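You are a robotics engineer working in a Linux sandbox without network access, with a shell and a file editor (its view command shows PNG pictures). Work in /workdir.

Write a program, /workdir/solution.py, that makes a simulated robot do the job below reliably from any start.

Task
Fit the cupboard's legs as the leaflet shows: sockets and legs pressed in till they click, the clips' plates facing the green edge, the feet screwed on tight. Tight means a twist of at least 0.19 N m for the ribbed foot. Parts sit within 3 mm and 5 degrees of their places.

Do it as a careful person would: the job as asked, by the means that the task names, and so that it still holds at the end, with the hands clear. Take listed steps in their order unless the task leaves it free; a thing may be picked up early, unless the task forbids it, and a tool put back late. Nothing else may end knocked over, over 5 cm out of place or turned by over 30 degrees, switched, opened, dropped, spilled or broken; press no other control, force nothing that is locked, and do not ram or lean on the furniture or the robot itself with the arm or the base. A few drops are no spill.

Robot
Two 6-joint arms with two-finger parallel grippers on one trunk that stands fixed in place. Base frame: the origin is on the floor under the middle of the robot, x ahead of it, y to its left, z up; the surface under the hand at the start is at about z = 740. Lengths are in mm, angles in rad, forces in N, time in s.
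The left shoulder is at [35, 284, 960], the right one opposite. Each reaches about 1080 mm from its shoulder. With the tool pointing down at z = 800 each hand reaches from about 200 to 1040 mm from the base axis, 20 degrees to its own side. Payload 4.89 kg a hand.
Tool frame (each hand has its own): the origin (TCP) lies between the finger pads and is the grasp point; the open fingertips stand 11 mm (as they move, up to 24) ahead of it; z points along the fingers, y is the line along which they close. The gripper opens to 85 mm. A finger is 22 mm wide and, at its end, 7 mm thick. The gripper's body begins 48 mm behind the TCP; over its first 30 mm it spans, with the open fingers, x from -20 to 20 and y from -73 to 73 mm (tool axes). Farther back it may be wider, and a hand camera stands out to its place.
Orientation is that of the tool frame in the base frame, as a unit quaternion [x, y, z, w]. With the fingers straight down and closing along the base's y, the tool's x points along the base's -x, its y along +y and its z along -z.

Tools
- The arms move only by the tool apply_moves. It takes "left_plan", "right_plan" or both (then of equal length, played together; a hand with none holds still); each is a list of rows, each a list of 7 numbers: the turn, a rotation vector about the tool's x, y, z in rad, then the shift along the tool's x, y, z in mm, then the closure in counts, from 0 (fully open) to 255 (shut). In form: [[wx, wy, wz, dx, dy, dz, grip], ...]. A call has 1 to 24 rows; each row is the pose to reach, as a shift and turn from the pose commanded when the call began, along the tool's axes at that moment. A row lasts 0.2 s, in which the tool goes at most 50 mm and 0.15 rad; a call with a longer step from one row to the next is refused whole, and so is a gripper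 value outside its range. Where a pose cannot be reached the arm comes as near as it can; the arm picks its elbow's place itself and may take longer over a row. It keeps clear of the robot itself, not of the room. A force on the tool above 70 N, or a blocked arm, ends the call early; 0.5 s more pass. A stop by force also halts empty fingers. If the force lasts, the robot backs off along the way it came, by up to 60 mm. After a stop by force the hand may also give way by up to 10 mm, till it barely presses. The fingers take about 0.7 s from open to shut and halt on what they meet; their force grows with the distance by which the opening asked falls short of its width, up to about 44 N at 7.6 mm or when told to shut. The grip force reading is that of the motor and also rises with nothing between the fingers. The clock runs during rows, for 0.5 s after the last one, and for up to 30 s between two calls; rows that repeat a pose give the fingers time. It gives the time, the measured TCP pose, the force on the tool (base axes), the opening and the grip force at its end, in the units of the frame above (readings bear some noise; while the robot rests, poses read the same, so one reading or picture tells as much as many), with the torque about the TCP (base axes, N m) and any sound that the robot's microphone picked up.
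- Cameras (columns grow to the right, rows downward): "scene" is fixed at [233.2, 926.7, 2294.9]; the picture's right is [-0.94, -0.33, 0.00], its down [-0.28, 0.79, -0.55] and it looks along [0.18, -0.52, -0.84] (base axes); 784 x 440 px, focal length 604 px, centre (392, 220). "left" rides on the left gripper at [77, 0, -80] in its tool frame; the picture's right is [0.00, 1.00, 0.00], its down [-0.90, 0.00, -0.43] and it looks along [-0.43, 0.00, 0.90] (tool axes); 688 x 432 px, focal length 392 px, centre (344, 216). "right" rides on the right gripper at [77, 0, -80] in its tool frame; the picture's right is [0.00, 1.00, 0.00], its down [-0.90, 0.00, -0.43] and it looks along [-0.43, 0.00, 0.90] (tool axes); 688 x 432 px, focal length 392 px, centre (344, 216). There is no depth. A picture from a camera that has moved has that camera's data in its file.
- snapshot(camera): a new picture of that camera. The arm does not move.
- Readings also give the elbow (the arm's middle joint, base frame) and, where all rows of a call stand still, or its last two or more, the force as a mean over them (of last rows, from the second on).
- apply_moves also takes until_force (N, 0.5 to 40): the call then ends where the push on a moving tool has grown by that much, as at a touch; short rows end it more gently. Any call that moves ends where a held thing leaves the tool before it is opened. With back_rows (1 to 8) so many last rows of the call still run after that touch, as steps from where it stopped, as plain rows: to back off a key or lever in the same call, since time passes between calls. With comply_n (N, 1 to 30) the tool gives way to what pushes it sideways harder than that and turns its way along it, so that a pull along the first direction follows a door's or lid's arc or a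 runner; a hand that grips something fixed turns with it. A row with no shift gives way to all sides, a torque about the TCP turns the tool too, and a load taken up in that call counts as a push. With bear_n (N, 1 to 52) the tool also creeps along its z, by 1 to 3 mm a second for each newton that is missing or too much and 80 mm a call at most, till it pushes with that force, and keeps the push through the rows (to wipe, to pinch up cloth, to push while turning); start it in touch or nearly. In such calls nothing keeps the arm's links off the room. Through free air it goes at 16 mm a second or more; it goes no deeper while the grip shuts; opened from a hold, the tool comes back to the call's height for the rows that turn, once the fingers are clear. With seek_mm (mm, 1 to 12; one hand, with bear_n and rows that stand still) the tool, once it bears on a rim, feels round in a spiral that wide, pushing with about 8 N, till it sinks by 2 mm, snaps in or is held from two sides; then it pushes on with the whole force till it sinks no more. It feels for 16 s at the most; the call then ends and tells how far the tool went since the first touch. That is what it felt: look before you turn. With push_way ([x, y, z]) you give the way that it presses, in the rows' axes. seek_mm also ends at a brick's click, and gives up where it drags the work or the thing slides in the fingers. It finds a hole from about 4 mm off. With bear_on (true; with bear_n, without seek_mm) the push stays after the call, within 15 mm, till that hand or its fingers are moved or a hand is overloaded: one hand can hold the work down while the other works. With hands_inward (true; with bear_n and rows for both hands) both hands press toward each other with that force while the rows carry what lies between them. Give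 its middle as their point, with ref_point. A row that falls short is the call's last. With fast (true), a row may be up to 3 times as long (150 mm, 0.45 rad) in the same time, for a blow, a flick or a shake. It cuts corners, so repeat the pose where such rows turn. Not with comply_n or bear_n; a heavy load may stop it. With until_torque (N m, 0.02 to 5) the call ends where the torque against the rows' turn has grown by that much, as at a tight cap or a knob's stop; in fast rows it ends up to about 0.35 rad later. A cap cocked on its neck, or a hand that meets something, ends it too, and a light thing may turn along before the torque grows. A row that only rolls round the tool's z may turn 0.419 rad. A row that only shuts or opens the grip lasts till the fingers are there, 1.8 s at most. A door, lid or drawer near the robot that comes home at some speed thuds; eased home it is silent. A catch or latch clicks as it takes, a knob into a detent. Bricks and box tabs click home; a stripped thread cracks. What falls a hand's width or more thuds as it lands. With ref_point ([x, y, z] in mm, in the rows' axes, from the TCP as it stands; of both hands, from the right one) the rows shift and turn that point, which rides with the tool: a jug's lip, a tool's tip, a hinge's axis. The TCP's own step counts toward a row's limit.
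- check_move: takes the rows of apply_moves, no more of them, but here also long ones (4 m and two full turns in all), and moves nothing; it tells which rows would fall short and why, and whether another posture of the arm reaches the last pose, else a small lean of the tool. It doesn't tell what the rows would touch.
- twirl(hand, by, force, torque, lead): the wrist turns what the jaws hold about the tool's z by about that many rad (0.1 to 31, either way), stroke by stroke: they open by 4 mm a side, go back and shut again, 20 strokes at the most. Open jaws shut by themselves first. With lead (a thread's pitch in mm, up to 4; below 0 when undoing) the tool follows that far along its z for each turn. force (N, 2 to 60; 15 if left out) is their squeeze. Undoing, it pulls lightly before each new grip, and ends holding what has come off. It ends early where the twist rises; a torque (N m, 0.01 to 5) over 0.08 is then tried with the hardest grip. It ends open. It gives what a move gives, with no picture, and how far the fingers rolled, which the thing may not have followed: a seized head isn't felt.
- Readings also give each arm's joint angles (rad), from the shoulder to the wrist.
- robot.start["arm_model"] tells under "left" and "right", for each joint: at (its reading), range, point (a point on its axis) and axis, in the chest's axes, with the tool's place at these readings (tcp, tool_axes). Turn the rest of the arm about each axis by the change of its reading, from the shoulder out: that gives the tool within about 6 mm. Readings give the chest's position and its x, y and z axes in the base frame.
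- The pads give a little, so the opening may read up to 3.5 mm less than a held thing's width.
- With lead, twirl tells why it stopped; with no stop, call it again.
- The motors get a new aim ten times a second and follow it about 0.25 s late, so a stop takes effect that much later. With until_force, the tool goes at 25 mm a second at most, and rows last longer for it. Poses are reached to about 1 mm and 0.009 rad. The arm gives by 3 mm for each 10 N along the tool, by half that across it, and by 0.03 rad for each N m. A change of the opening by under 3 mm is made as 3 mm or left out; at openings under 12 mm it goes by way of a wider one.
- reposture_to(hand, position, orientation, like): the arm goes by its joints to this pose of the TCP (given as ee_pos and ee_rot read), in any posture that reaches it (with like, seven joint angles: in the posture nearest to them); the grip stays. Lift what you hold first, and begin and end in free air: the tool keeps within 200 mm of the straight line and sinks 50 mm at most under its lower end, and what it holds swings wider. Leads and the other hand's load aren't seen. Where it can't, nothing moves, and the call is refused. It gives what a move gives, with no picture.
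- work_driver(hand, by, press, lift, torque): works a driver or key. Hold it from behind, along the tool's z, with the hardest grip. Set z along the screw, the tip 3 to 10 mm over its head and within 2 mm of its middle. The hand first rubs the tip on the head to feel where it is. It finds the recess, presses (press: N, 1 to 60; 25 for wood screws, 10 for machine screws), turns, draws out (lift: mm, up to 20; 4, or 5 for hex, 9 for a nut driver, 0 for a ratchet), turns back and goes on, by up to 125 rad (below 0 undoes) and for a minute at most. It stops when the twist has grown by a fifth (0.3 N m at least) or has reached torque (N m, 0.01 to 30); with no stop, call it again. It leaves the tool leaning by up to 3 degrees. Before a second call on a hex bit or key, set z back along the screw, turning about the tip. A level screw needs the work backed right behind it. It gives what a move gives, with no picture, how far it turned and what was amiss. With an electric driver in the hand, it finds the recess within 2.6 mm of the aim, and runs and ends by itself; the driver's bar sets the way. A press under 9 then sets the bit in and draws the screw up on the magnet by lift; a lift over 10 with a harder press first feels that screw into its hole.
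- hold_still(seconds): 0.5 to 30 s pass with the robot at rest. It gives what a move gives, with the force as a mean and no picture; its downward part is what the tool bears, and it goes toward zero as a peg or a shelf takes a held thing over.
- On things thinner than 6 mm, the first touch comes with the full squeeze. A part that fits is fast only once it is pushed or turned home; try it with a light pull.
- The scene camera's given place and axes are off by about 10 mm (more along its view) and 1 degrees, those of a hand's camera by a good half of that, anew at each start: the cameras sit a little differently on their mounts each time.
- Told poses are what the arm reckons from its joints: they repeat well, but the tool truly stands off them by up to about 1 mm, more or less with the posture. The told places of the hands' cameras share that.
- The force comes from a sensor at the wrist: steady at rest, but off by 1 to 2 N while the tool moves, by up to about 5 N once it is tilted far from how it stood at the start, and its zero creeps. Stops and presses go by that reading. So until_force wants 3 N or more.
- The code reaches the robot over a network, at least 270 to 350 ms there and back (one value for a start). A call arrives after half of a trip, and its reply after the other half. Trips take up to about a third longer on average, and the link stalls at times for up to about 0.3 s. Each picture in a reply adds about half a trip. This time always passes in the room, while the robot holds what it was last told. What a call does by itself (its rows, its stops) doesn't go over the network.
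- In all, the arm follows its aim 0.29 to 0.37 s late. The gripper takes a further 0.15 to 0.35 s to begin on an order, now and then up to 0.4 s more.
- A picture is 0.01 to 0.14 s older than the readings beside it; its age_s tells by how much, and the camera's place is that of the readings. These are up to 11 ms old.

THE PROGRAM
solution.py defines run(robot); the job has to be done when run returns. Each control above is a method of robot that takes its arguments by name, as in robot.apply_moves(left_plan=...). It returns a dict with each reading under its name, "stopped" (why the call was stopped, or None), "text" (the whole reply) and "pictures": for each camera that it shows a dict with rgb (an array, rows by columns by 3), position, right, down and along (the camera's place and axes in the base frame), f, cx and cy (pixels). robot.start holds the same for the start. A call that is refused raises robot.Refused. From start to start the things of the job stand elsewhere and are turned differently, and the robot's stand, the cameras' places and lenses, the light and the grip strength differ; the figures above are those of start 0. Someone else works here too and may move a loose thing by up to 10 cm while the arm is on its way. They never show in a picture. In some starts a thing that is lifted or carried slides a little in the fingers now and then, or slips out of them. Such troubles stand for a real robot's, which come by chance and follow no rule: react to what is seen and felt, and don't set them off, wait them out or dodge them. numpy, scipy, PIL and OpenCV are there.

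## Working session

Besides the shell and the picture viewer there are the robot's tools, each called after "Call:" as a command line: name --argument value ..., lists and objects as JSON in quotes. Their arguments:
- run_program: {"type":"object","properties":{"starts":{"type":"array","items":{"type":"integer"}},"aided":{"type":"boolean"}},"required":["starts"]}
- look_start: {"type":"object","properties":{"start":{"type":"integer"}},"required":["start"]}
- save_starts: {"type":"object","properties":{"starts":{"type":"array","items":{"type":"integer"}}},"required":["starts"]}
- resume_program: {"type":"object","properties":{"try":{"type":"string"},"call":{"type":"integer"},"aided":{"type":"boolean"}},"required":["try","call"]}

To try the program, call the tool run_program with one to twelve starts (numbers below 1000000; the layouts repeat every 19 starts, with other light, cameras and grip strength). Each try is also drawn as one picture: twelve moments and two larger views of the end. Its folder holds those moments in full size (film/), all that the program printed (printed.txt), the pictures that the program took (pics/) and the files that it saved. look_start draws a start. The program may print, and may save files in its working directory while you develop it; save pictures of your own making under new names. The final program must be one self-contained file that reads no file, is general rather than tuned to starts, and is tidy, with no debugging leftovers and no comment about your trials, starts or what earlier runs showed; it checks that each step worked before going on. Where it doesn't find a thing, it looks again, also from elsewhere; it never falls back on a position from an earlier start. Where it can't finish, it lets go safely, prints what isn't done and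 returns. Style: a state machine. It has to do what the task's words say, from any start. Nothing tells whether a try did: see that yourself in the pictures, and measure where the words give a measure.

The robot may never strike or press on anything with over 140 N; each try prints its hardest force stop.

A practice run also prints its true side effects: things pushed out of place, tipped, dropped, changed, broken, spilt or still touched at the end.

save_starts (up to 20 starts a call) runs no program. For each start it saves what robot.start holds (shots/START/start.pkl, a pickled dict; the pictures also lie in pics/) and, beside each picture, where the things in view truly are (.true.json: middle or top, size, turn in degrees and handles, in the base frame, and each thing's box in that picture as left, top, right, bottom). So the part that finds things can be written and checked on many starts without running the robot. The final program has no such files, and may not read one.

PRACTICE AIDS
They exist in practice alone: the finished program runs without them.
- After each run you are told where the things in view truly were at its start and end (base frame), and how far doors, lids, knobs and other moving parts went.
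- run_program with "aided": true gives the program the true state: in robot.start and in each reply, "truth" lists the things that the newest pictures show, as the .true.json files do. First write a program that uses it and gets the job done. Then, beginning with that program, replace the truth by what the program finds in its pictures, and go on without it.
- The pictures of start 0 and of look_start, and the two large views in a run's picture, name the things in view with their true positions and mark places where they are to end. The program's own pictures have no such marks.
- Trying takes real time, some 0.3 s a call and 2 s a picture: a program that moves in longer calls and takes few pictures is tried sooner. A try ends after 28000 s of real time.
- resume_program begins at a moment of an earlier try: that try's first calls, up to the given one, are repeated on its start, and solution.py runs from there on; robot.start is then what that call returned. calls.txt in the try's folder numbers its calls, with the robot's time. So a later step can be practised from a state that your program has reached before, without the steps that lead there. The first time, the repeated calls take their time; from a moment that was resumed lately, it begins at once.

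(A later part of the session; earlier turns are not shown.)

```bash
cd /workdir; mkdir -p dev; cat > dev/lib0.py <<'EOF'
import numpy as np, time
from scipy.spatial.transform import Rotation as Rot
from PIL import Image
DOWN = np.diag([-1.0, 1.0, -1.0])
def rz(a): return Rot.from_rotvec([0,0,a]).as_matrix()
def ry(a): return Rot.from_rotvec([0,a,0]).as_matrix()
def rx(a): return Rot.from_rotvec([a,0,0]).as_matrix()
class Arm:
    def __init__(s, robot, side):
        s.robot=robot; s.side=side; s.grip=0; s.sync(robot.start)
    def sync(s,r):
        s.p=np.array(r[s.side+'_ee_pos'],float); s.R=Rot.from_quat(r[s.side+'_ee_rot']).as_matrix(); s.r=r
    def go(s,p,R=None,grip=None,step=45,astep=0.14,hold=0,**kw):
        R=s.R if R is None else R
        if grip is not None: s.grip=grip
        p=np.array(p,float)
        while True:
            d=s.R.T@(p-s.p); w=Rot.from_matrix(s.R.T@R).as_rotvec()
            n=max(1,int(np.ceil(max(np.linalg.norm(d)/step,np.linalg.norm(w)/astep))))
            m=min(n,24-hold)
            rows=[[*(w*k/n),*(d*k/n),s.grip] for k in range(1,m+1)]
            if m==n: rows+= [rows[-1]]*hold
            rows=[[float(x) for x in r] for r in rows]
            t=time.time()
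            r=getattr(s.robot,'apply_moves')(**{s.side+'_plan':rows},**kw)
            s.r=r
            s.p=s.p+s.R@d*m/n; s.R=s.R@Rot.from_rotvec(w*m/n).as_matrix()
            mp=np.array(r[s.side+'_ee_pos']); mR=Rot.from_quat(r[s.side+'_ee_rot']).as_matrix()
            print(s.side,'t',r['time_s'],'rows',len(rows),'pos',mp,'err',np.round(mp-s.p,2),np.round(Rot.from_matrix(mR@s.R.T).as_rotvec(),4),'F',r[s.side+'_ft_force'],'gap',r[s.side+'_finger_gap'],'stop',r['stopped'],list(r.get('pictures',{})),'real %.1f'%(time.time()-t))
            if r['stopped']:
                print(r['text']); s.sync(r); return r
            if m==n: return r
EOF
cat dev/lib0.py > solution.py; cat >> solution.py <<'EOF'
def run(robot):
    L=Arm(robot,'left'); Rr=Arm(robot,'right')
    r=L.go([800,170,1080],ry(-0.45)@DOWN); print(r['text']); print(r.keys())
    t=time.time(); r=robot.snapshot(camera='left'); print(time.time()-t, r['text'], r.keys())
    L.go([900,280,1040],ry(-0.45)@DOWN); robot.snapshot(camera='left')
    L.go([900,170,1040],ry(-0.45)@DOWN); robot.snapshot(camera='left')
    L.go([900,60,1040],ry(-0.45)@DOWN); robot.snapshot(camera='left')
    L.go([860,60,930],ry(-0.45)@DOWN); robot.snapshot(camera='left')
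    L.go([860,170,930],ry(-0.45)@DOWN); robot.snapshot(camera='left')
    L.go([860,280,930],ry(-0.45)@DOWN); robot.snapshot(camera='left')
    # parts
    L.go([749,310,900],DOWN)
    L.go([749,310,810],DOWN); robot.snapshot(camera='left')
    L.go([705,449,830],DOWN); robot.snapshot(camera='left')
    L.go([593,410,830],DOWN); robot.snapshot(camera='left')
    L.go([512,306,830],DOWN); robot.snapshot(camera='left')
    L.go([600,190,830],DOWN); robot.snapshot(camera='left')
EOF
```

```text
(no output)
```

Call:
run_program --starts '[3]' --aided true

```text
start 3: the program ran to its end; ended at 32 s after 25 calls; force stops 0; side effects: none; picture: runs/003_start3/film.png
truly, at the start (base frame, mm): cupboard base middle [681.0, 50.0, 749.0], turned -90.0 degrees; orange plinth clip middle [749.0, 310.0, 750.0], turned -38.0 degrees; orange plinth clip middle [541.0, -233.0, 750.0], turned 87.0 degrees; leg socket middle [492.0, 136.0, 759.0], turned 88.0 degrees; grey leg middle [705.0, 449.0, 757.0], turned 43.0 degrees; ribbed foot middle [850.0, 392.0, 763.0], turned 166.0 degrees; leg socket middle [491.0, -113.0, 759.0], turned 98.0 degrees; grey leg middle [994.0, -176.0, 757.0], turned 87.0 degrees; ribbed foot middle [792.0, -324.0, 763.0], turned 42.0 degrees; leg socket middle [593.0, 410.0, 759.0], turned 163.0 degrees; grey leg middle [880.0, 95.0, 757.0], turned -104.0 degrees; ribbed foot middle [512.0, 306.0, 763.0], turned 159.0 degrees; leg socket middle [560.0, -404.0, 759.0], turned 63.0 degrees; grey leg middle [660.0, -251.0, 757.0], turned -52.0 degrees; ribbed foot middle [697.0, -356.0, 763.0], turned -103.0 degrees; leaflet middle [1041.0, 170.0, 873.0], turned -85.0 degrees
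truly, at the end (base frame, mm): cupboard base middle [681.0, 50.0, 749.0], turned -90.0 degrees; orange plinth clip middle [749.0, 310.0, 750.0], turned -38.0 degrees; orange plinth clip middle [541.0, -233.0, 750.0], turned 87.0 degrees; leg socket middle [492.0, 136.0, 759.0], turned 88.0 degrees; grey leg middle [705.0, 449.0, 757.0], turned 43.0 degrees; ribbed foot middle [850.0, 392.0, 763.0], turned 166.0 degrees; leg socket middle [491.0, -113.0, 759.0], turned 98.0 degrees; grey leg middle [994.0, -176.0, 757.0], turned 87.0 degrees; ribbed foot middle [792.0, -324.0, 763.0], turned 42.0 degrees; leg socket middle [593.0, 410.0, 759.0], turned 163.0 degrees; grey leg middle [880.0, 95.0, 757.0], turned -104.0 degrees; ribbed foot middle [512.0, 306.0, 763.0], turned 159.0 degrees; leg socket middle [560.0, -404.0, 759.0], turned 63.0 degrees; grey leg middle [660.0, -251.0, 757.0], turned -52.0 degrees; ribbed foot middle [697.0, -356.0, 763.0], turned -103.0 degrees; leaflet middle [1041.0, 170.0, 873.0], turned -85.0 degrees
0]
right_finger_gap: 85.3
right_grasp_force: 0.1
right_joint angles: [0.201, 0.148, 0.0, 1.646, 1.794, 1.567, 0.199]
right_elbow: [119.9, -400.9, 1380.0]
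left joints allow a turn about the tool's z of: [3.142, -2.793]
chest position: [0.0, -0.1, 960.1]
chest axes: [[1.0, -0.0001, 0.0], [0.0001, 1.0, 0.0], [0.0, 0.0, 1.0]]
dict_keys(['stopped', 'text', 'time_s', 'left_ee_pos', 'left_ee_rot', 'left_ft_force', 'left_ft_torque', 'left_finger_gap', 'left_grasp_force', 'left_joint angles', 'left_elbow', 'right_ee_pos', 'right_ee_rot', 'right_ft_force', 'right_ft_torque', 'right_finger_gap', 'right_grasp_force', 'right_joint angles', 'right_elbow', "left joints allow a turn about the tool's z of", 'chest position', 'chest axes', 'truth', 'pictures'])
1.07926607131958 taken dict_keys(['stopped', 'text', 'taken', 'truth', 'pictures'])
left t 4.4 rows 4 pos [ 899.7  280.7 1040.6] err [-0.3  0.7  0.6] [-0.0043  0.0042  0.0011] F [0.6, -0.7, 0.4] gap 85.3 stop None [] real 1.1
left t 6.5 rows 3 pos [ 900.   170.4 1039.6] err [ 0.   0.4 -0.4] [-0.0009  0.0022  0.0039] F [0.6, 0.2, 0.0] gap 85.3 stop None [] real 1.2
left t 9.7 rows 3 pos [ 900.1   61.4 1039.8] err [ 0.1  1.4 -0.2] [-0.0028  0.0022  0.0035] F [0.9, -0.5, 0.0] gap 85.3 stop None [] real 1.6
left t 12.7 rows 3 pos [859.8  60.6 930.4] err [-0.2  0.6  0.4] [-0.0028  0.0022  0.0035] F [1.1, -0.1, 0.4] gap 85.3 stop None [] real 1.6
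left t 15.1 rows 3 pos [859.6 170.2 930.1] err [-0.4  0.2  0.1] [-0.0043  0.0003  0.0011] F [0.9, -0.1, -0.1] gap 85.3 stop None [] real 1.0
left t 17.2 rows 3 pos [859.6 280.6 930. ] err [-0.4  0.6  0. ] [-0.0043  0.0022  0.0011] F [0.7, -0.3, 0.1] gap 85.3 stop None [] real 1.2
left t 19.6 rows 4 pos [749.4 310.5 900.5] err [0.4 0.5 0.5] [ 0.004 -0.004  0.004] F [0.2, -0.1, 0.2] gap 85.3 stop None [] real 1.4
left t 21.1 rows 2 pos [749.1 310.3 809.7] err [ 0.1  0.3 -0.3] [0.004 0.002 0.004] F [0.1, -0.1, 0.4] gap 85.3 stop None [] real 1.0
left t 23.4 rows 4 pos [704.7 449.1 830.1] err [-0.3  0.1  0.1] [ 0.002 -0.002  0.004] F [-0.3, -0.4, -0.4] gap 85.3 stop None [] real 1.2
left t 25.7 rows 3 pos [592.6 409.5 829.9] err [-0.4 -0.5 -0.1] [ 0.004 -0.004  0.004] F [0.5, 0.0, 0.2] gap 85.3 stop None [] real 1.2
left t 28.1 rows 3 pos [511.4 305.8 830.3] err [-0.6 -0.2  0.3] [0.006 0.    0.004] F [-0.1, 0.1, -0.1] gap 85.3 stop None [] real 1.1
left t 31.4 rows 4 pos [599.7 191.3 829.6] err [-0.3  1.3 -0.4] [-0.002 -0.     0.004] F [-0.1, 0.0, -0.3] gap 85.3 stop None [] real 1.9
```

```bash
cd /workdir; ls -R runs/003_start3 | head -80; head -c 2500 runs/003_start3/printed.txt; cat runs/003_start3/calls.txt | head -8; cat > dev/mont.py <<'EOF'
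import sys, numpy as np
from PIL import Image, ImageDraw
def mont(files,out,cols=2,rot=False,scale=1,crop=None):
    ims=[]
    for f in files:
        im=Image.open(f).convert('RGB')
        if crop: im=im.crop(crop)
        if rot: im=im.rotate(180)
        if scale!=1: im=im.resize((int(im.width*scale),int(im.height*scale)),Image.LANCZOS)
        ImageDraw.Draw(im).text((3,3),f.split('/')[-1],fill=(255,0,0))
        ims.append(im)
    w=max(i.width for i in ims); h=max(i.height for i in ims)
    rows=(len(ims)+cols-1)//cols
    M=Image.new('RGB',(w*cols,h*rows))
    for k,im in enumerate(ims): M.paste(im,((k%cols)*w,(k//cols)*h))
    M.save(out)
if __name__=='__main__':
    import argparse
    a=argparse.ArgumentParser(); a.add_argument('out'); a.add_argument('files',nargs='+'); a.add_argument('-c',type=int,default=2); a.add_argument('-r',action='store_true'); a.add_argument('-s',type=float,default=1); a.add_argument('--crop',default=None)
    a=a.parse_args(); mont(a.files,a.out,a.c,a.r,a.s,tuple(map(int,a.crop.split(','))) if a.crop else None)
EOF
```

```text
runs/003_start3:
calls.txt
film
film.png
pics
printed.txt
solution.py

runs/003_start3/film:
00_0s.png
01_7s.png
02_7s.png
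03_13s.png
04_13s.png
05_20s.png
06_20s.png
07_26s.png
08_26s.png
09_31s.png
10_31s.png
11_32s.png

runs/003_start3/pics:
000_left.json
000_left.png
000_right.json
000_right.png
000_scene.json
000_scene.png
002_left.json
002_left.png
004_left.json
004_left.png
007_left.json
007_left.png
009_left.json
009_left.png
012_left.json
012_left.png
014_left.json
014_left.png
016_left.json
016_left.png
020_left.json
020_left.png
022_left.json
022_left.png
025_left.json
025_left.png
027_left.json
027_left.png
030_left.json
030_left.png
left t 2.0 rows 6 pos [ 800.2  170.2 1080.3] err [0.2 0.2 0.3] [-0.0009  0.0022  0.0039] F [0.3, -0.5, -0.3] gap 85.3 stop None [] real 1.2
time_s: 2.0
left_ee_pos: [800.2, 170.2, 1080.3]
left_ee_rot: [-0.002, 0.975, 0.0, 0.222]
left_ft_force: [0.3, -0.5, -0.3]
left_ft_torque: [0.06, 0.03, 0.04]
left_finger_gap: 85.3
left_grasp_force: 0.0
left_joint angles: [0.178, 0.478, 0.0, 1.302, 2.222, 1.648, 0.164]
left_elbow: [250.8, 379.0, 1337.1]
right_ee_pos: [567.1, -179.1, 1051.5]
right_ee_rot: [-0.001, 1.0, 0.002, 0.0]
right_ft_force: [-0.2, -0.3, 0.1]
right_ft_torque: [0.05, -0.04, 0.0]
right_finger_gap: 85.3
right_grasp_force: 0.1
right_joint angles: [0.201, 0.148, 0.0, 1.646, 1.794, 1.567, 0.199]
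right_elbow: [119.9, -400.9, 1380.0]
left joints allow a turn about the tool's z of: [3.142, -2.793]
chest position: [0.0, -0.1, 960.1]
chest axes: [[1.0, -0.0001, 0.0], [0.0001, 1.0, 0.0], [0.0, 0.0, 1.0]]
dict_keys(['stopped', 'text', 'time_s', 'left_ee_pos', 'left_ee_rot', 'left_ft_force', 'left_ft_torque', 'left_finger_gap', 'left_grasp_force', 'left_joint angles', 'left_elbow', 'right_ee_pos', 'right_ee_rot', 'right_ft_force', 'right_ft_torque', 'right_finger_gap', 'right_grasp_force', 'right_joint angles', 'right_elbow', "left joints allow a turn about the tool's z of", 'chest position', 'chest axes', 'truth', 'pictures'])
1.07926607131958 taken dict_keys(['stopped', 'text', 'taken', 'truth', 'pictures'])
left t 4.4 rows 4 pos [ 899.7  280.7 1040.6] err [-0.3  0.7  0.6] [-0.0043  0.0042  0.0011] F [0.6, -0.7, 0.4] gap 85.3 stop None [] real 1.1
left t 6.5 rows 3 pos [ 900.   170.4 1039.6] err [ 0.   0.4 -0.4] [-0.0009  0.0022  0.0039] F [0.6, 0.2, 0.0] gap 85.3 stop None [] real 1.2
left t 9.7 rows 3 pos [ 900.1   61.4 1039.8] err [ 0.1  1.4 -0.2] [-0.0028  0.0022  0.0035] F [0.9, -0.5, 0.0] gap 85.3 stop None [] real 1.6
left t 12.7 rows 3 pos [859.8  60.6 930.4] err [-0.2  0.6  0.4] [-0.0028  0.0022  0.0035] F [1.1, -0.1, 0.4] gap 85.3 stop None [] real 1.6
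left t 15.1 rows 3 pos [859.6 170.2 930.1] err [-0.4  0.2  0.1] [-0.0043  0.0003  0.0011] F [0.9, -0.1, -0.1] gap 85.3 stop None [] real 1.0
left t 17.2 rows 3 pos [859.6 280.6 930. ] err [-0.4  0.6  0. ] [-0.0043  0.0022  0.0011] F [0.7, -0.3, 0.1] gap 85.3 stop None [] real 1.2
left t 19.6 rows 4 pos [749.4 310.5 900.5] err [0.4 0.5 0.5] [ 0.004 -0.004  0.004] F [0.2, -0.1, 0.2] gap 85.3 stop None [] real 1.4
left t 21.1 rows 2 pos [749.1 310.3 809.7] err [ 0.1  0.3 -0.3] [0.004 0.002 0.004] F [0.1, -01 2.0 s apply_moves
2 2.4 s snapshot
3 4.4 s apply_moves
4 4.7 s snapshot
5 6.5 s apply_moves
6 7.0 s snapshot
7 9.7 s apply_moves
8 10.1 s snapshot
```

```bash
cd /workdir; P=runs/003_start3/pics; python3 dev/mont.py tmp/m.png $P/002_left.png $P/007_left.png $P/004_left.png $P/009_left.png $P/016_left.png $P/012_left.png -r -s 1.3
```

```text
(no output)
```

View /workdir/tmp/m.png

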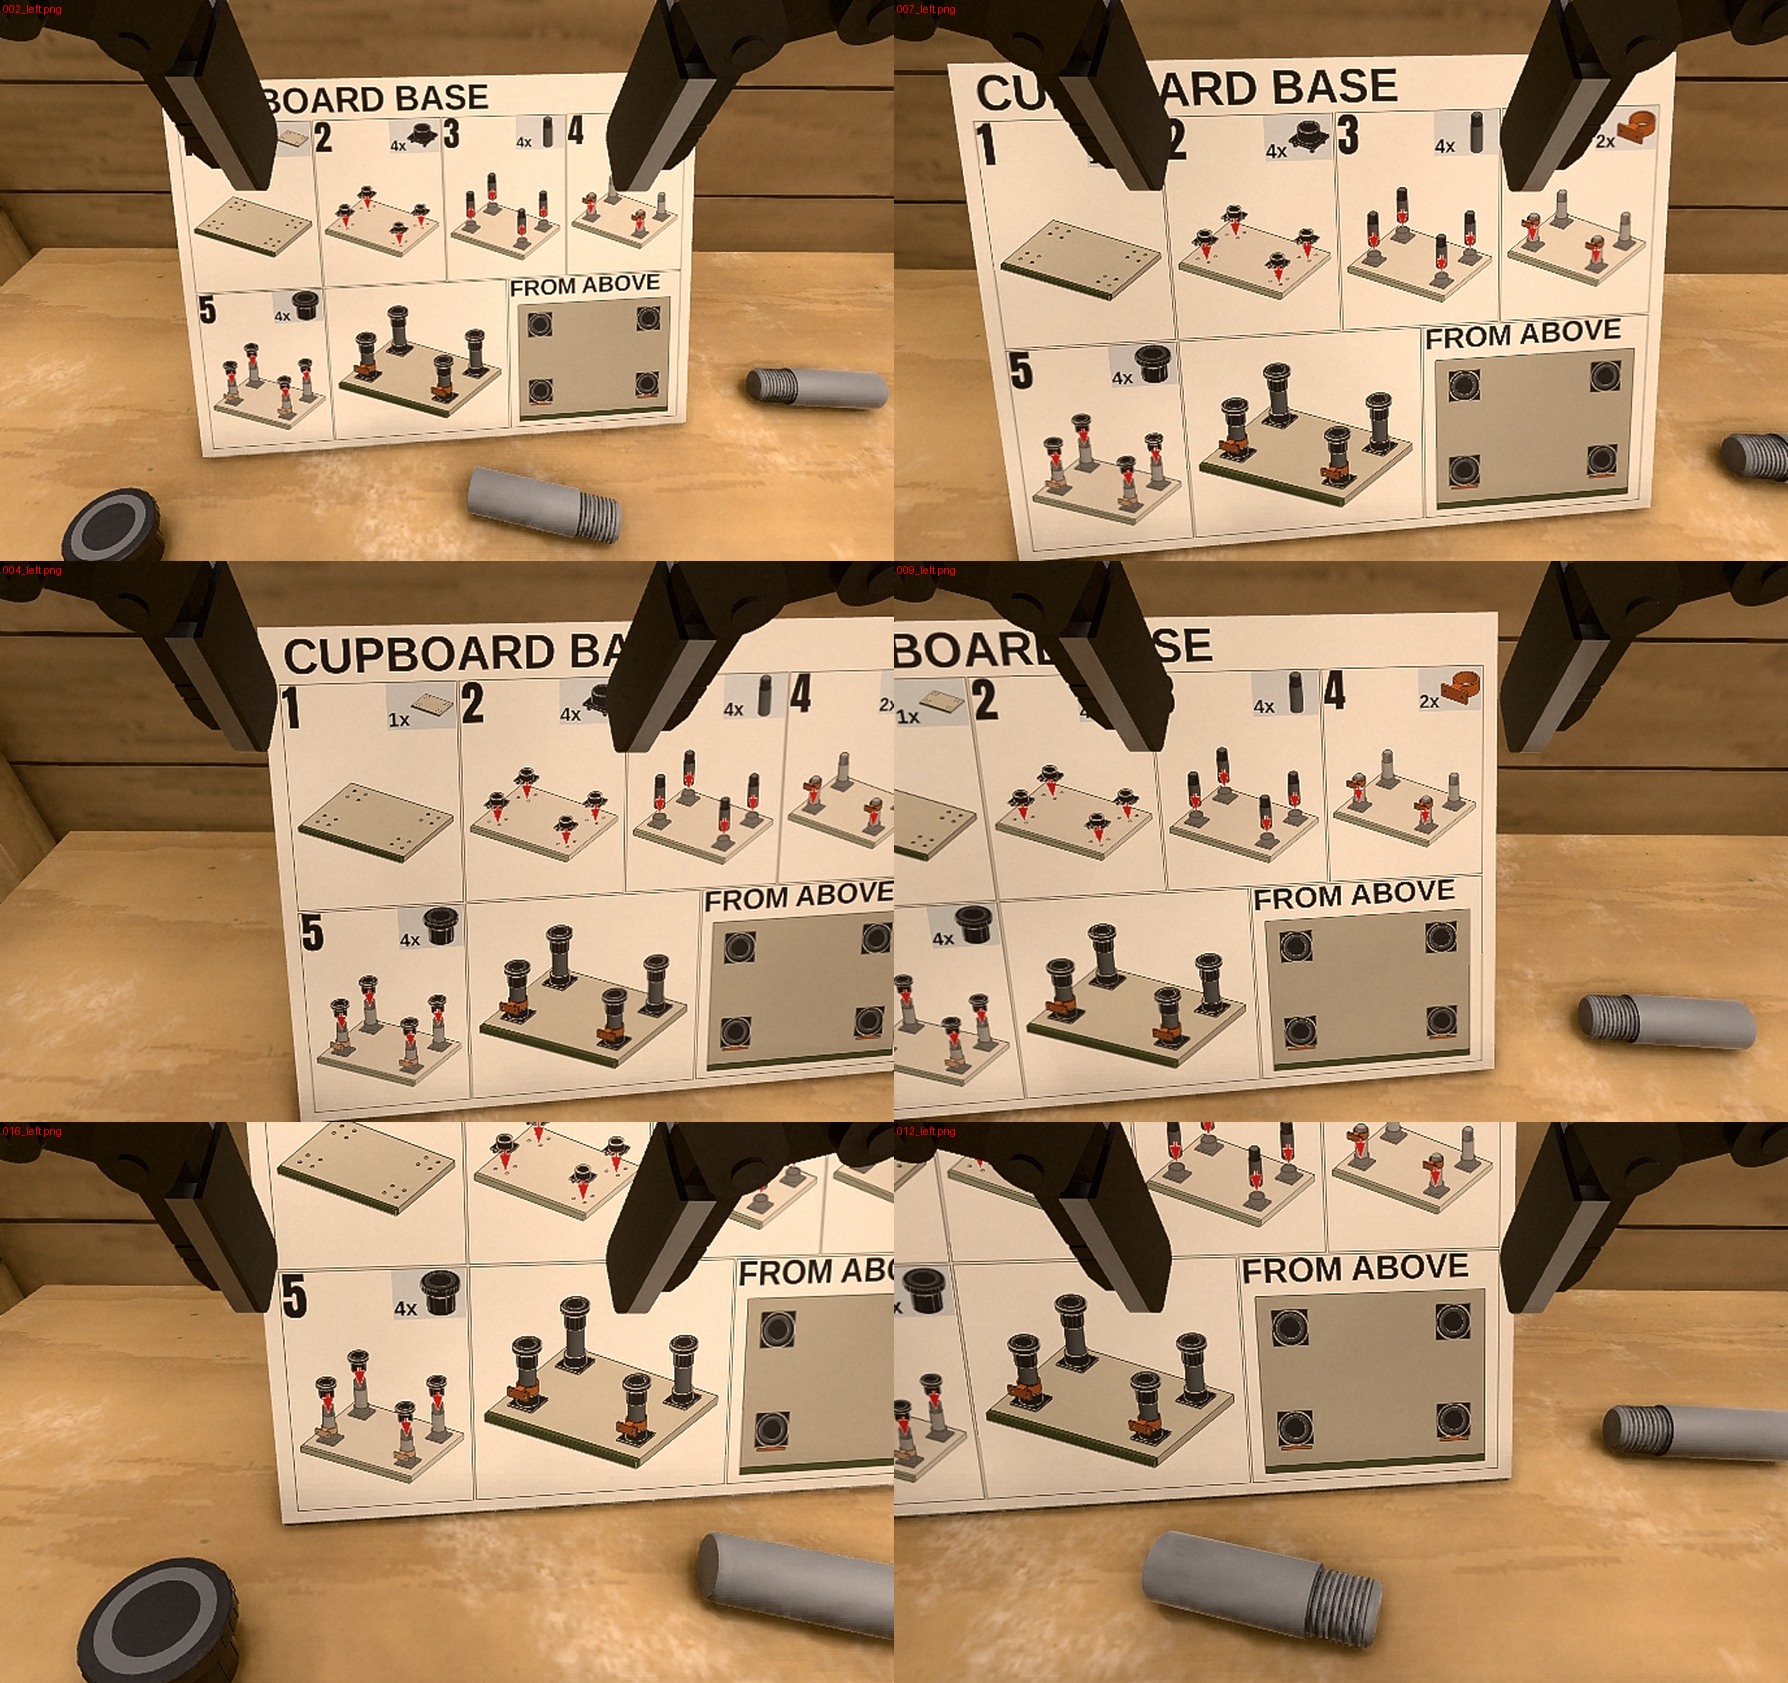

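```bash
cd /workdir; P=runs/003_start3/pics; python3 dev/mont.py tmp/m.png $P/020_left.png $P/022_left.png $P/025_left.png $P/027_left.png $P/030_left.png $P/014_left.png -s 1.3; python3 - <<'EOF'
from PIL import Image
P='runs/003_start3/pics/'
a=Image.open(P+'007_left.png').rotate(180).crop((200,70,620,130)).resize((1680,240),Image.LANCZOS)
b=Image.open(P+'014_left.png').rotate(180).crop((160,100,580,310)).resize((1680,840),Image.LANCZOS)
M=Image.new('RGB',(1680,1080)); M.paste(a,(0,0)); M.paste(b,(0,240)); M.save('tmp/m2.png')
EOF
```

```text
(no output)
```

View /workdir/tmp/m.png

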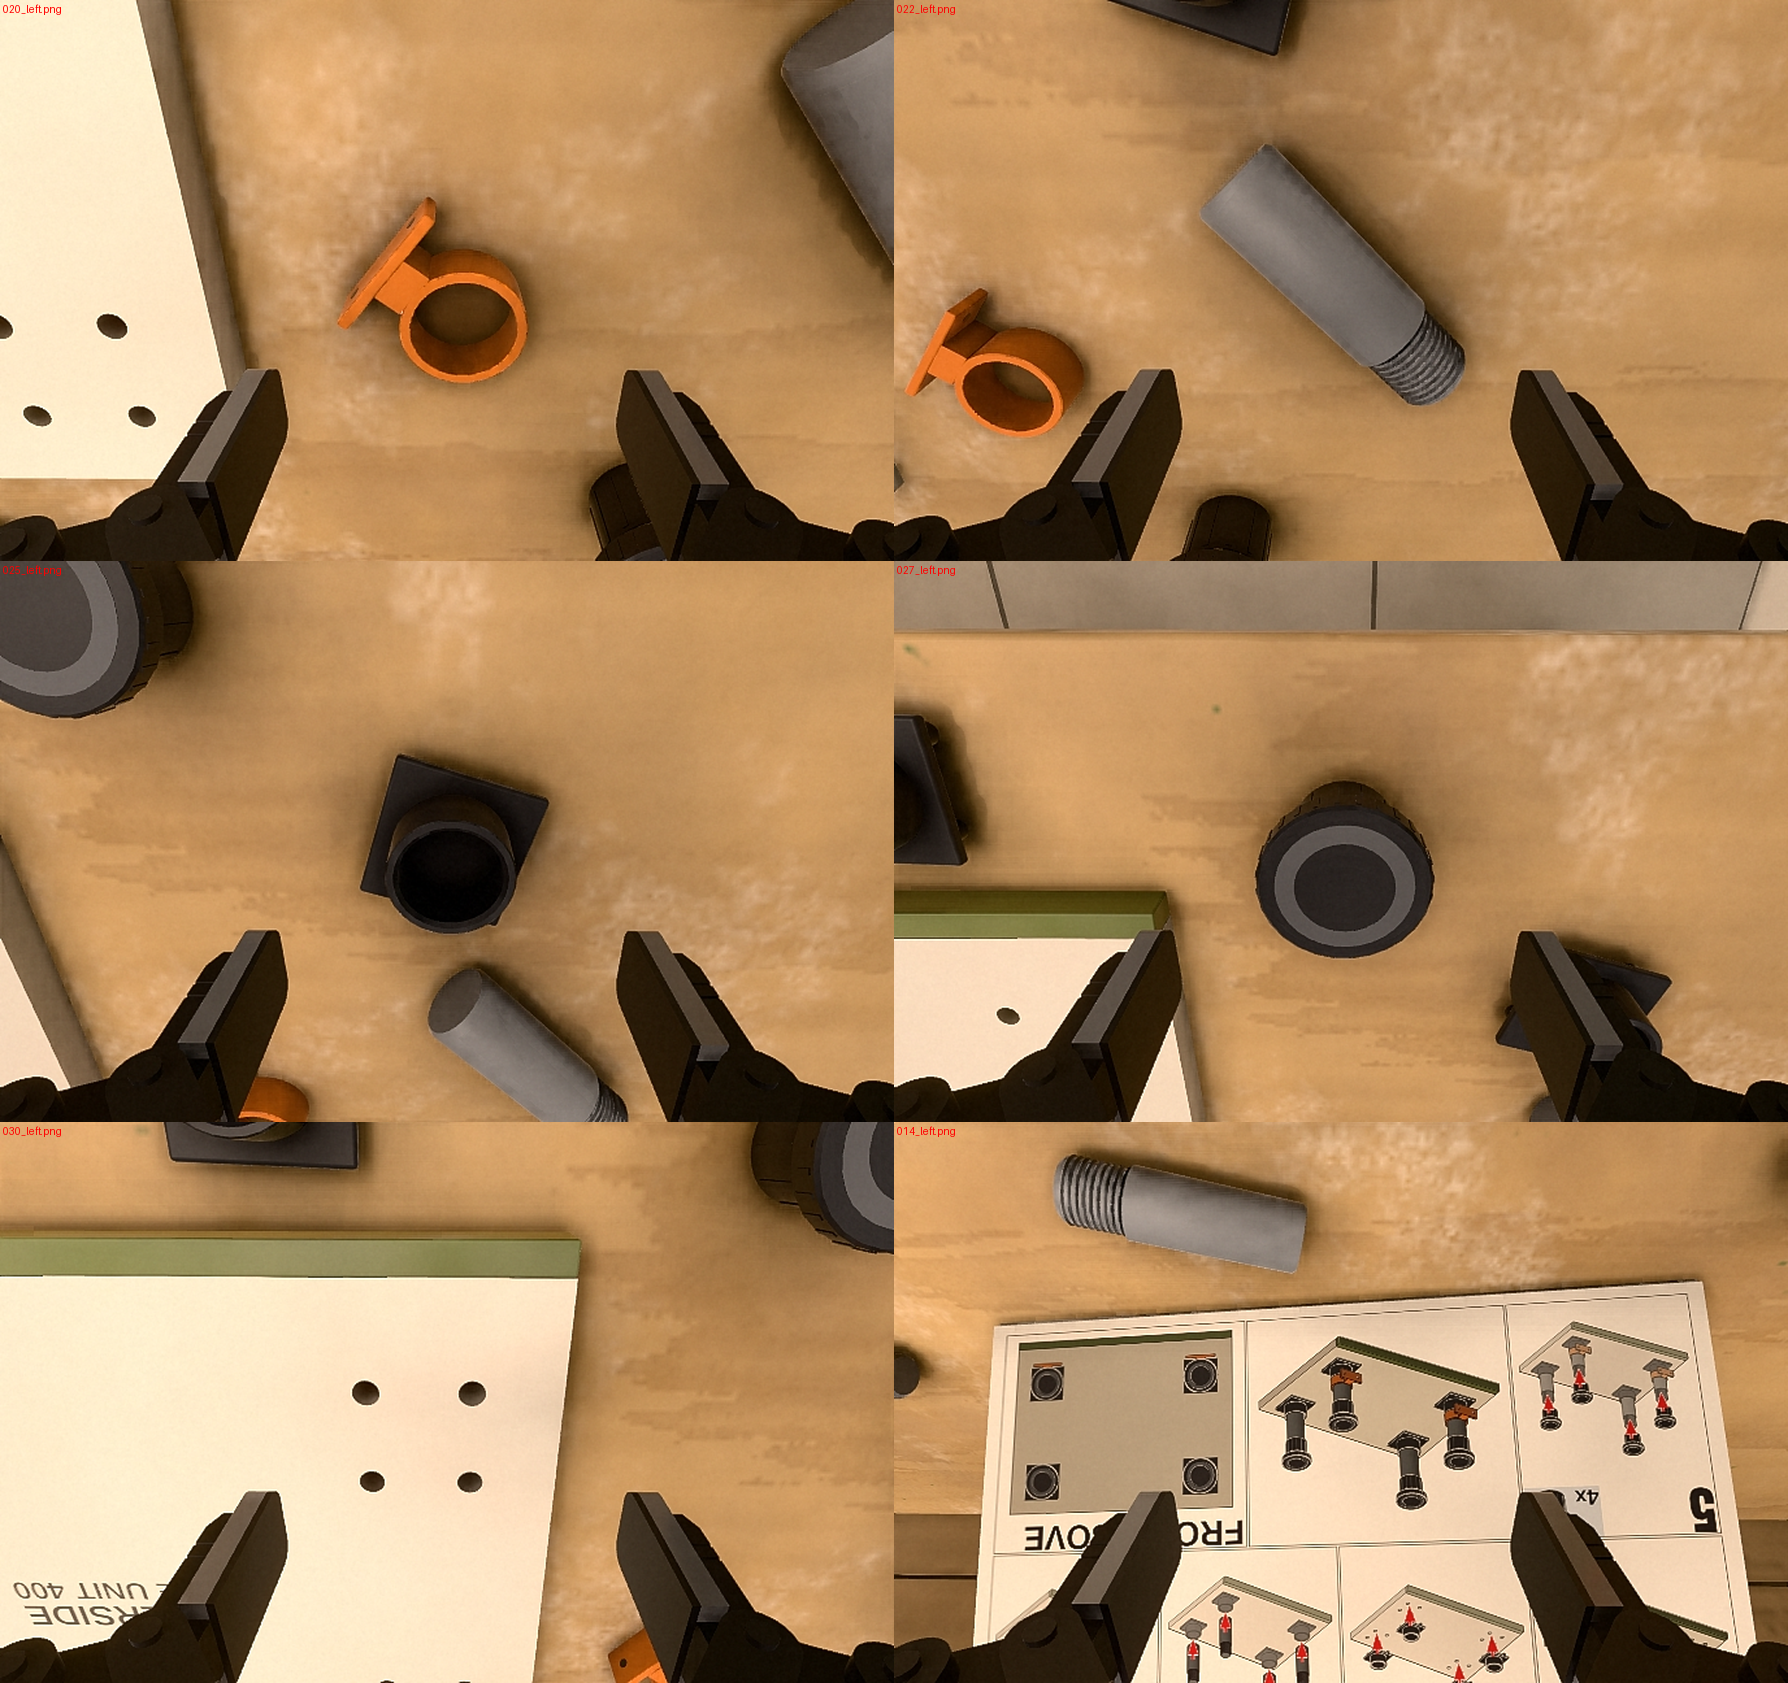

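View /workdir/tmp/m2.png

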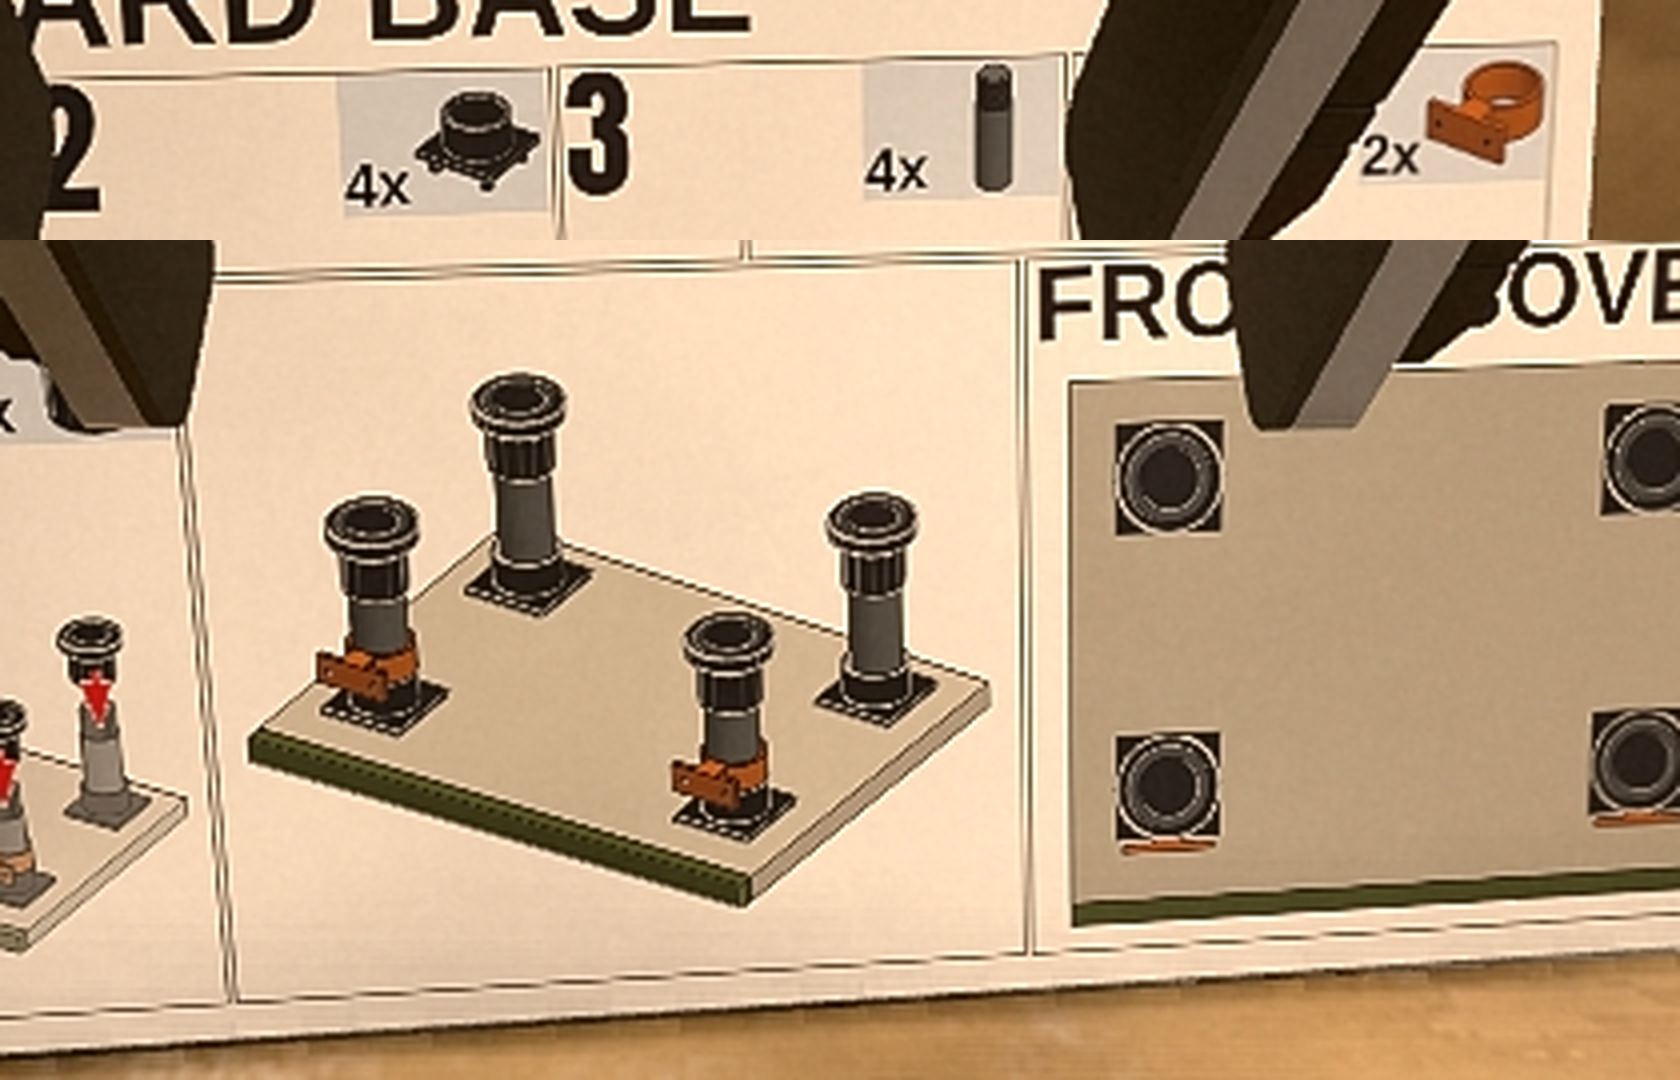

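```bash
cd /workdir; cat > dev/lib1.py <<'EOF'
import numpy as np, time, pickle
from scipy.spatial.transform import Rotation as Rot
UP=np.array([0,0,1.0])
DOWN = np.diag([-1.0, 1.0, -1.0])
def rot(v): return Rot.from_rotvec(v).as_matrix()
def rz(a): return rot([0,0,a])
def ry(a): return rot([0,a,0])
def rx(a): return rot([a,0,0])
def unit(v): return np.asarray(v,float)/np.linalg.norm(v)
def tool(yaw,pitch=0): return rz(yaw)@ry(-pitch)@DOWN   # pitch>0: fingers point away from camera side
CAM=np.array([77,0,-80.]); ALONG=np.array([-0.4287,0,0.9035])
LOG=[]
class Arm:
    def __init__(s, robot, side):
        s.robot=robot; s.side=side; s.grip=0; s.sync(robot.start)
    def sync(s,r):
        s.p=np.array(r[s.side+'_ee_pos'],float); s.R=Rot.from_quat(r[s.side+'_ee_rot']).as_matrix(); s.r=r
    def meas(s): return np.array(s.r[s.side+'_ee_pos']), Rot.from_quat(s.r[s.side+'_ee_rot']).as_matrix()
    def go(s,p,R=None,grip=None,step=45,astep=0.14,hold=0,tag='',**kw):
        R=s.R if R is None else R
        if grip is not None: s.grip=grip
        p=np.array(p,float)
        while True:
            d=s.R.T@(p-s.p); w=Rot.from_matrix(s.R.T@R).as_rotvec()
            n=max(1,int(np.ceil(max(np.linalg.norm(d)/step,np.linalg.norm(w)/astep))))
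            m=min(n,24-hold)
            rows=[[*(w*k/n),*(d*k/n),s.grip] for k in range(1,m+1)]
            if m==n: rows+= [rows[-1]]*hold
            rows=[[float(x) for x in r] for r in rows]
            r=s.robot.apply_moves(**{s.side+'_plan':rows},**kw)
            s.r=r
            s.p=s.p+s.R@d*m/n; s.R=s.R@rot(w*m/n)
            s.show(tag)
            if r['stopped'] or kw:
                s.sync(r); return r
            if m==n: return r
    def show(s,tag=''):
        r=s.r; mp,mR=s.meas()
        known=('time_s','left_','right_','chest','left joints','right joints')
        extra=[l for l in r['text'].split('\n') if not l.startswith(known)]
        print(tag,s.side[0],'t',r['time_s'],mp,'e',np.round(mp-s.p,1),np.round(1000*Rot.from_matrix(mR@s.R.T).as_rotvec()),'F',r[s.side+'_ft_force'],'T',r[s.side+'_ft_torque'],'gap',r[s.side+'_finger_gap'],r[s.side+'_grasp_force'],extra)
    def snap(s,tag=''):
        r=s.robot.snapshot(camera=s.side)
        LOG.append(dict(tag=tag,side=s.side,pic=r['pictures'][s.side],read={k:v for k,v in s.r.items() if k not in('pictures','truth')},truth=r.get('truth'),cmd=(s.p.copy(),s.R.copy())))
        return r
    def look(s,target,dist,yaw,pitch,tag=''):
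        R=tool(yaw,pitch); p=np.array(target,float)-R@ALONG*dist-R@CAM
        s.go(p,R,hold=1,tag=tag); return s.snap(tag)
def save(): pickle.dump(LOG,open('log.pkl','wb'))
EOF
cat dev/lib1.py > solution.py; cat >> solution.py <<'EOF'
def run(robot):
    L=Arm(robot,'left'); R=Arm(robot,'right')
    R.go([450,-560,1080],DOWN)
    B=np.array([681,50,758.])
    for k,(dx,dy,d,yaw,pit) in enumerate([(0,0,420,0,-.3),(0,0,330,0,0),(0,0,330,-.8,.2),(0,0,330,-1.5,-.3),(0,0,330,-2.4,-.5),(0,0,330,-1.5,.2),(0,0,330,0,-.6),(0,0,330,.9,-.3),(0,0,330,1.6,-.6),
        (-85,135,180,0,0),(-85,135,180,1.2,0),(-85,135,180,-1.4,0),(85,135,180,-.3,0),(85,135,180,-.3,.6),(-85,-135,180,-.5,0)]):
        L.look(B+[dx,dy,0],d,yaw,pit,'board')
    # small moves
    L.go([600,180,900],DOWN,hold=2,tag='sm0')
    for d in [(.3,0,0),(.3,0,0),(.3,0,0),(-.5,0,0),(-.5,0,0),(0,.3,0),(0,.3,0),(0,.3,0),(0,-.5,0),(0,-.5,0),(0,0,-.5),(0,0,-20)]:
        L.go(L.p+d,tag='sm %s'%(d,))
    L.go(L.p,hold=3,tag='wait')
    for name,c in [('socket',(593,410,759)),('foot',(512,306,763)),('clip',(749,310,750)),('leg',(705,449,757))]:
        for d,yaw,pit in [(200,0,-.3),(200,1.0,.2),(200,-1.0,.2),(215,-.2,.6)]:
            L.go([L.p[0],L.p[1],max(L.p[2],860)]) if L.p[2]<860 else None
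            L.look(c,d+(40 if pit>.5 else 0),yaw,pit,name)
    L.go([600,180,950],DOWN)
    for g in (0,40,80,120,150,200,255):
        L.go(L.p,grip=g,tag='grip%d'%g); L.snap('grip')
    L.go([450,560,1080],DOWN,grip=0)
    for k,(dx,dy,d,yaw,pit) in enumerate([(0,0,420,0,-.3),(0,0,330,0,0),(0,0,330,.8,.2),(0,0,330,1.5,-.3),(0,0,330,2.4,-.5),(0,0,330,1.5,.2),(0,0,330,0,-.6),(0,0,330,-.9,-.3),
        (-85,-135,180,0,0),(-85,-135,180,1.2,0),(85,-135,180,.3,0)]):
        R.look(B+[dx,dy,0],d,yaw,pit,'board')
    save()
EOF
```

```text
(no output)
```

Call:
run_program --starts '[3]'

```text
start 3: the program ran to its end; ended at 205 s after 127 calls; force stops 0; side effects: none; picture: runs/004_start3/film.png
truly, at the start (base frame, mm): cupboard base middle [681.0, 50.0, 749.0], turned -90.0 degrees; orange plinth clip middle [749.0, 310.0, 750.0], turned -38.0 degrees; orange plinth clip middle [541.0, -233.0, 750.0], turned 87.0 degrees; leg socket middle [492.0, 136.0, 759.0], turned 88.0 degrees; grey leg middle [705.0, 449.0, 757.0], turned 43.0 degrees; ribbed foot middle [850.0, 392.0, 763.0], turned 166.0 degrees; leg socket middle [491.0, -113.0, 759.0], turned 98.0 degrees; grey leg middle [994.0, -176.0, 757.0], turned 87.0 degrees; ribbed foot middle [792.0, -324.0, 763.0], turned 42.0 degrees; leg socket middle [593.0, 410.0, 759.0], turned 163.0 degrees; grey leg middle [880.0, 95.0, 757.0], turned -104.0 degrees; ribbed foot middle [512.0, 306.0, 763.0], turned 159.0 degrees; leg socket middle [560.0, -404.0, 759.0], turned 63.0 degrees; grey leg middle [660.0, -251.0, 757.0], turned -52.0 degrees; ribbed foot middle [697.0, -356.0, 763.0], turned -103.0 degrees; leaflet middle [1041.0, 170.0, 873.0], turned -85.0 degrees
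truly, at the end (base frame, mm): cupboard base middle [681.0, 50.0, 749.0], turned -90.0 degrees; orange plinth clip middle [749.0, 310.0, 750.0], turned -38.0 degrees; orange plinth clip middle [541.0, -233.0, 750.0], turned 87.0 degrees; leg socket middle [492.0, 136.0, 759.0], turned 88.0 degrees; grey leg middle [705.0, 449.0, 757.0], turned 43.0 degrees; ribbed foot middle [850.0, 392.0, 763.0], turned 166.0 degrees; leg socket middle [491.0, -113.0, 759.0], turned 98.0 degrees; grey leg middle [994.0, -176.0, 757.0], turned 87.0 degrees; ribbed foot middle [792.0, -324.0, 763.0], turned 42.0 degrees; leg socket middle [593.0, 410.0, 759.0], turned 163.0 degrees; grey leg middle [880.0, 95.0, 757.0], turned -104.0 degrees; leg socket middle [560.0, -404.0, 759.0], turned 63.0 degrees; grey leg middle [660.0, -251.0, 757.0], turned -52.0 degrees; ribbed foot middle [697.0, -356.0, 763.0], turned -103.0 degrees; leaflet middle [1041.0, 170.0, 873.0], turned -85.0 degrees
[ 22.6  40.1 -32.8] [ -88. -102. -247.] F [-0.5, 0.1, -0.3] T [0.01, -0.06, 0.0] gap 72.4 0.1 []
grip80 l t 155.7 [622.6 220.1 917.1] e [ 22.6  40.1 -32.9] [ -88. -102. -247.] F [-0.2, 0.2, 0.0] T [-0.01, -0.04, -0.01] gap 58.3 0.0 []
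grip120 l t 157.8 [622.6 220.1 917.1] e [ 22.6  40.1 -32.9] [ -88. -102. -247.] F [-0.2, 0.0, -0.3] T [0.0, -0.03, 0.0] gap 45.4 0.1 []
grip150 l t 160.1 [622.6 220.1 917.1] e [ 22.6  40.1 -32.9] [ -88. -102. -247.] F [-0.1, 0.2, -0.2] T [-0.02, -0.02, 0.0] gap 35.3 0.1 []
grip200 l t 162.2 [622.6 220.1 917.2] e [ 22.6  40.1 -32.8] [ -88. -102. -247.] F [0.0, 0.2, -0.1] T [-0.01, -0.01, -0.01] gap 18.4 0.2 []
grip255 l t 164.5 [622.6 220.1 917.2] e [ 22.6  40.1 -32.8] [ -88. -102. -247.] F [-0.1, 0.3, -0.1] T [-0.03, 0.0, -0.02] gap 0.0 29.8 []
 l t 168.3 [560.3 636.4 999. ] e [110.3  76.4 -81. ] [ -96. -102. -247.] F [0.5, -0.2, 0.3] T [0.05, 0.07, 0.0] gap 85.0 0.0 []
board r t 172.7 [ 670.9   50.5 1074.4] e [-0.1  0.5 -0.1] [3. 1. 4.] F [0.4, 0.6, -0.4] T [-0.06, 0.05, 0.01] gap 85.3 0.0 []
board r t 175.2 [616.2  50.6 976.3] e [-0.3  0.6  0.1] [2. 4. 4.] F [0.2, -0.1, 0.1] T [0.02, 0.01, 0.0] gap 85.3 0.2 []
board r t 178.2 [606.4 -26.3 959.4] e [-0.4  0.1  0.4] [-2. -1.  3.] F [-0.6, -1.3, 0.5] T [0.18, -0.08, 0.0] gap 85.3 0.1 []
board r t 181.4 [680.9  52.9 985.1] e [-0.3  0.  -0.4] [-4.  1.  3.] F [0.4, 0.0, -0.4] T [-0.05, 0.06, -0.02] gap 85.3 0.1 []
board r t 184.6 [644.9  82.2 980.1] e [-0.7 -0.2 -0.3] [-1. -1.  0.] F [0.3, -0.6, 0.0] T [0.03, 0.05, 0.02] gap 85.3 0.2 []
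board r t 188.2 [673.3 -56.2 959.1] e [-0.2  0.1  0.1] [-0. -3.  2.] F [-0.4, -0.4, 0.6] T [0.05, -0.06, -0.02] gap 85.3 0.1 []
board r t 191.6 [724.5  15.7 969. ] e [-26.5 -34.3  -5.5] [ 195. -213.  467.] F [0.3, 0.6, 0.0] T [-0.05, 0.02, 0.02] gap 85.3 0.0 ['right hand out of reach, approached as far as the arm can: row 9 (row 9: joint 3 at its end (1 is at the shoulder); short by 11.0 mm and 0.122 rad)']
board r t 194.7 [664.4 -17.9 962.3] e [-18.4 -65.6 -23.2] [ 201. -212.  464.] F [0.1, -0.7, 0.8] T [0.09, -0.03, -0.02] gap 85.3 0.1 []
board r t 198.0 [ 672.6 -137.3  783.6] e [ 76.8 -52.3 -57. ] [ 196. -213.  466.] F [-0.9, -0.9, 0.8] T [0.11, -0.11, 0.0] gap 85.3 0.1 []
board r t 201.6 [ 673.  -136.9  783.6] e [ 77.1 -51.7 -57. ] [ 194. -208.  465.] F [-0.8, -0.9, 0.4] T [0.1, -0.12, -0.02] gap 85.3 0.0 []
board r t 204.7 [821.  -64.7 825.4] e [ 55.2  20.3 -15.2] [ 199. -205.  469.] F [-1.1, -1.0, 0.2] T [0.12, -0.17, -0.02] gap 85.3 0.0 []
```

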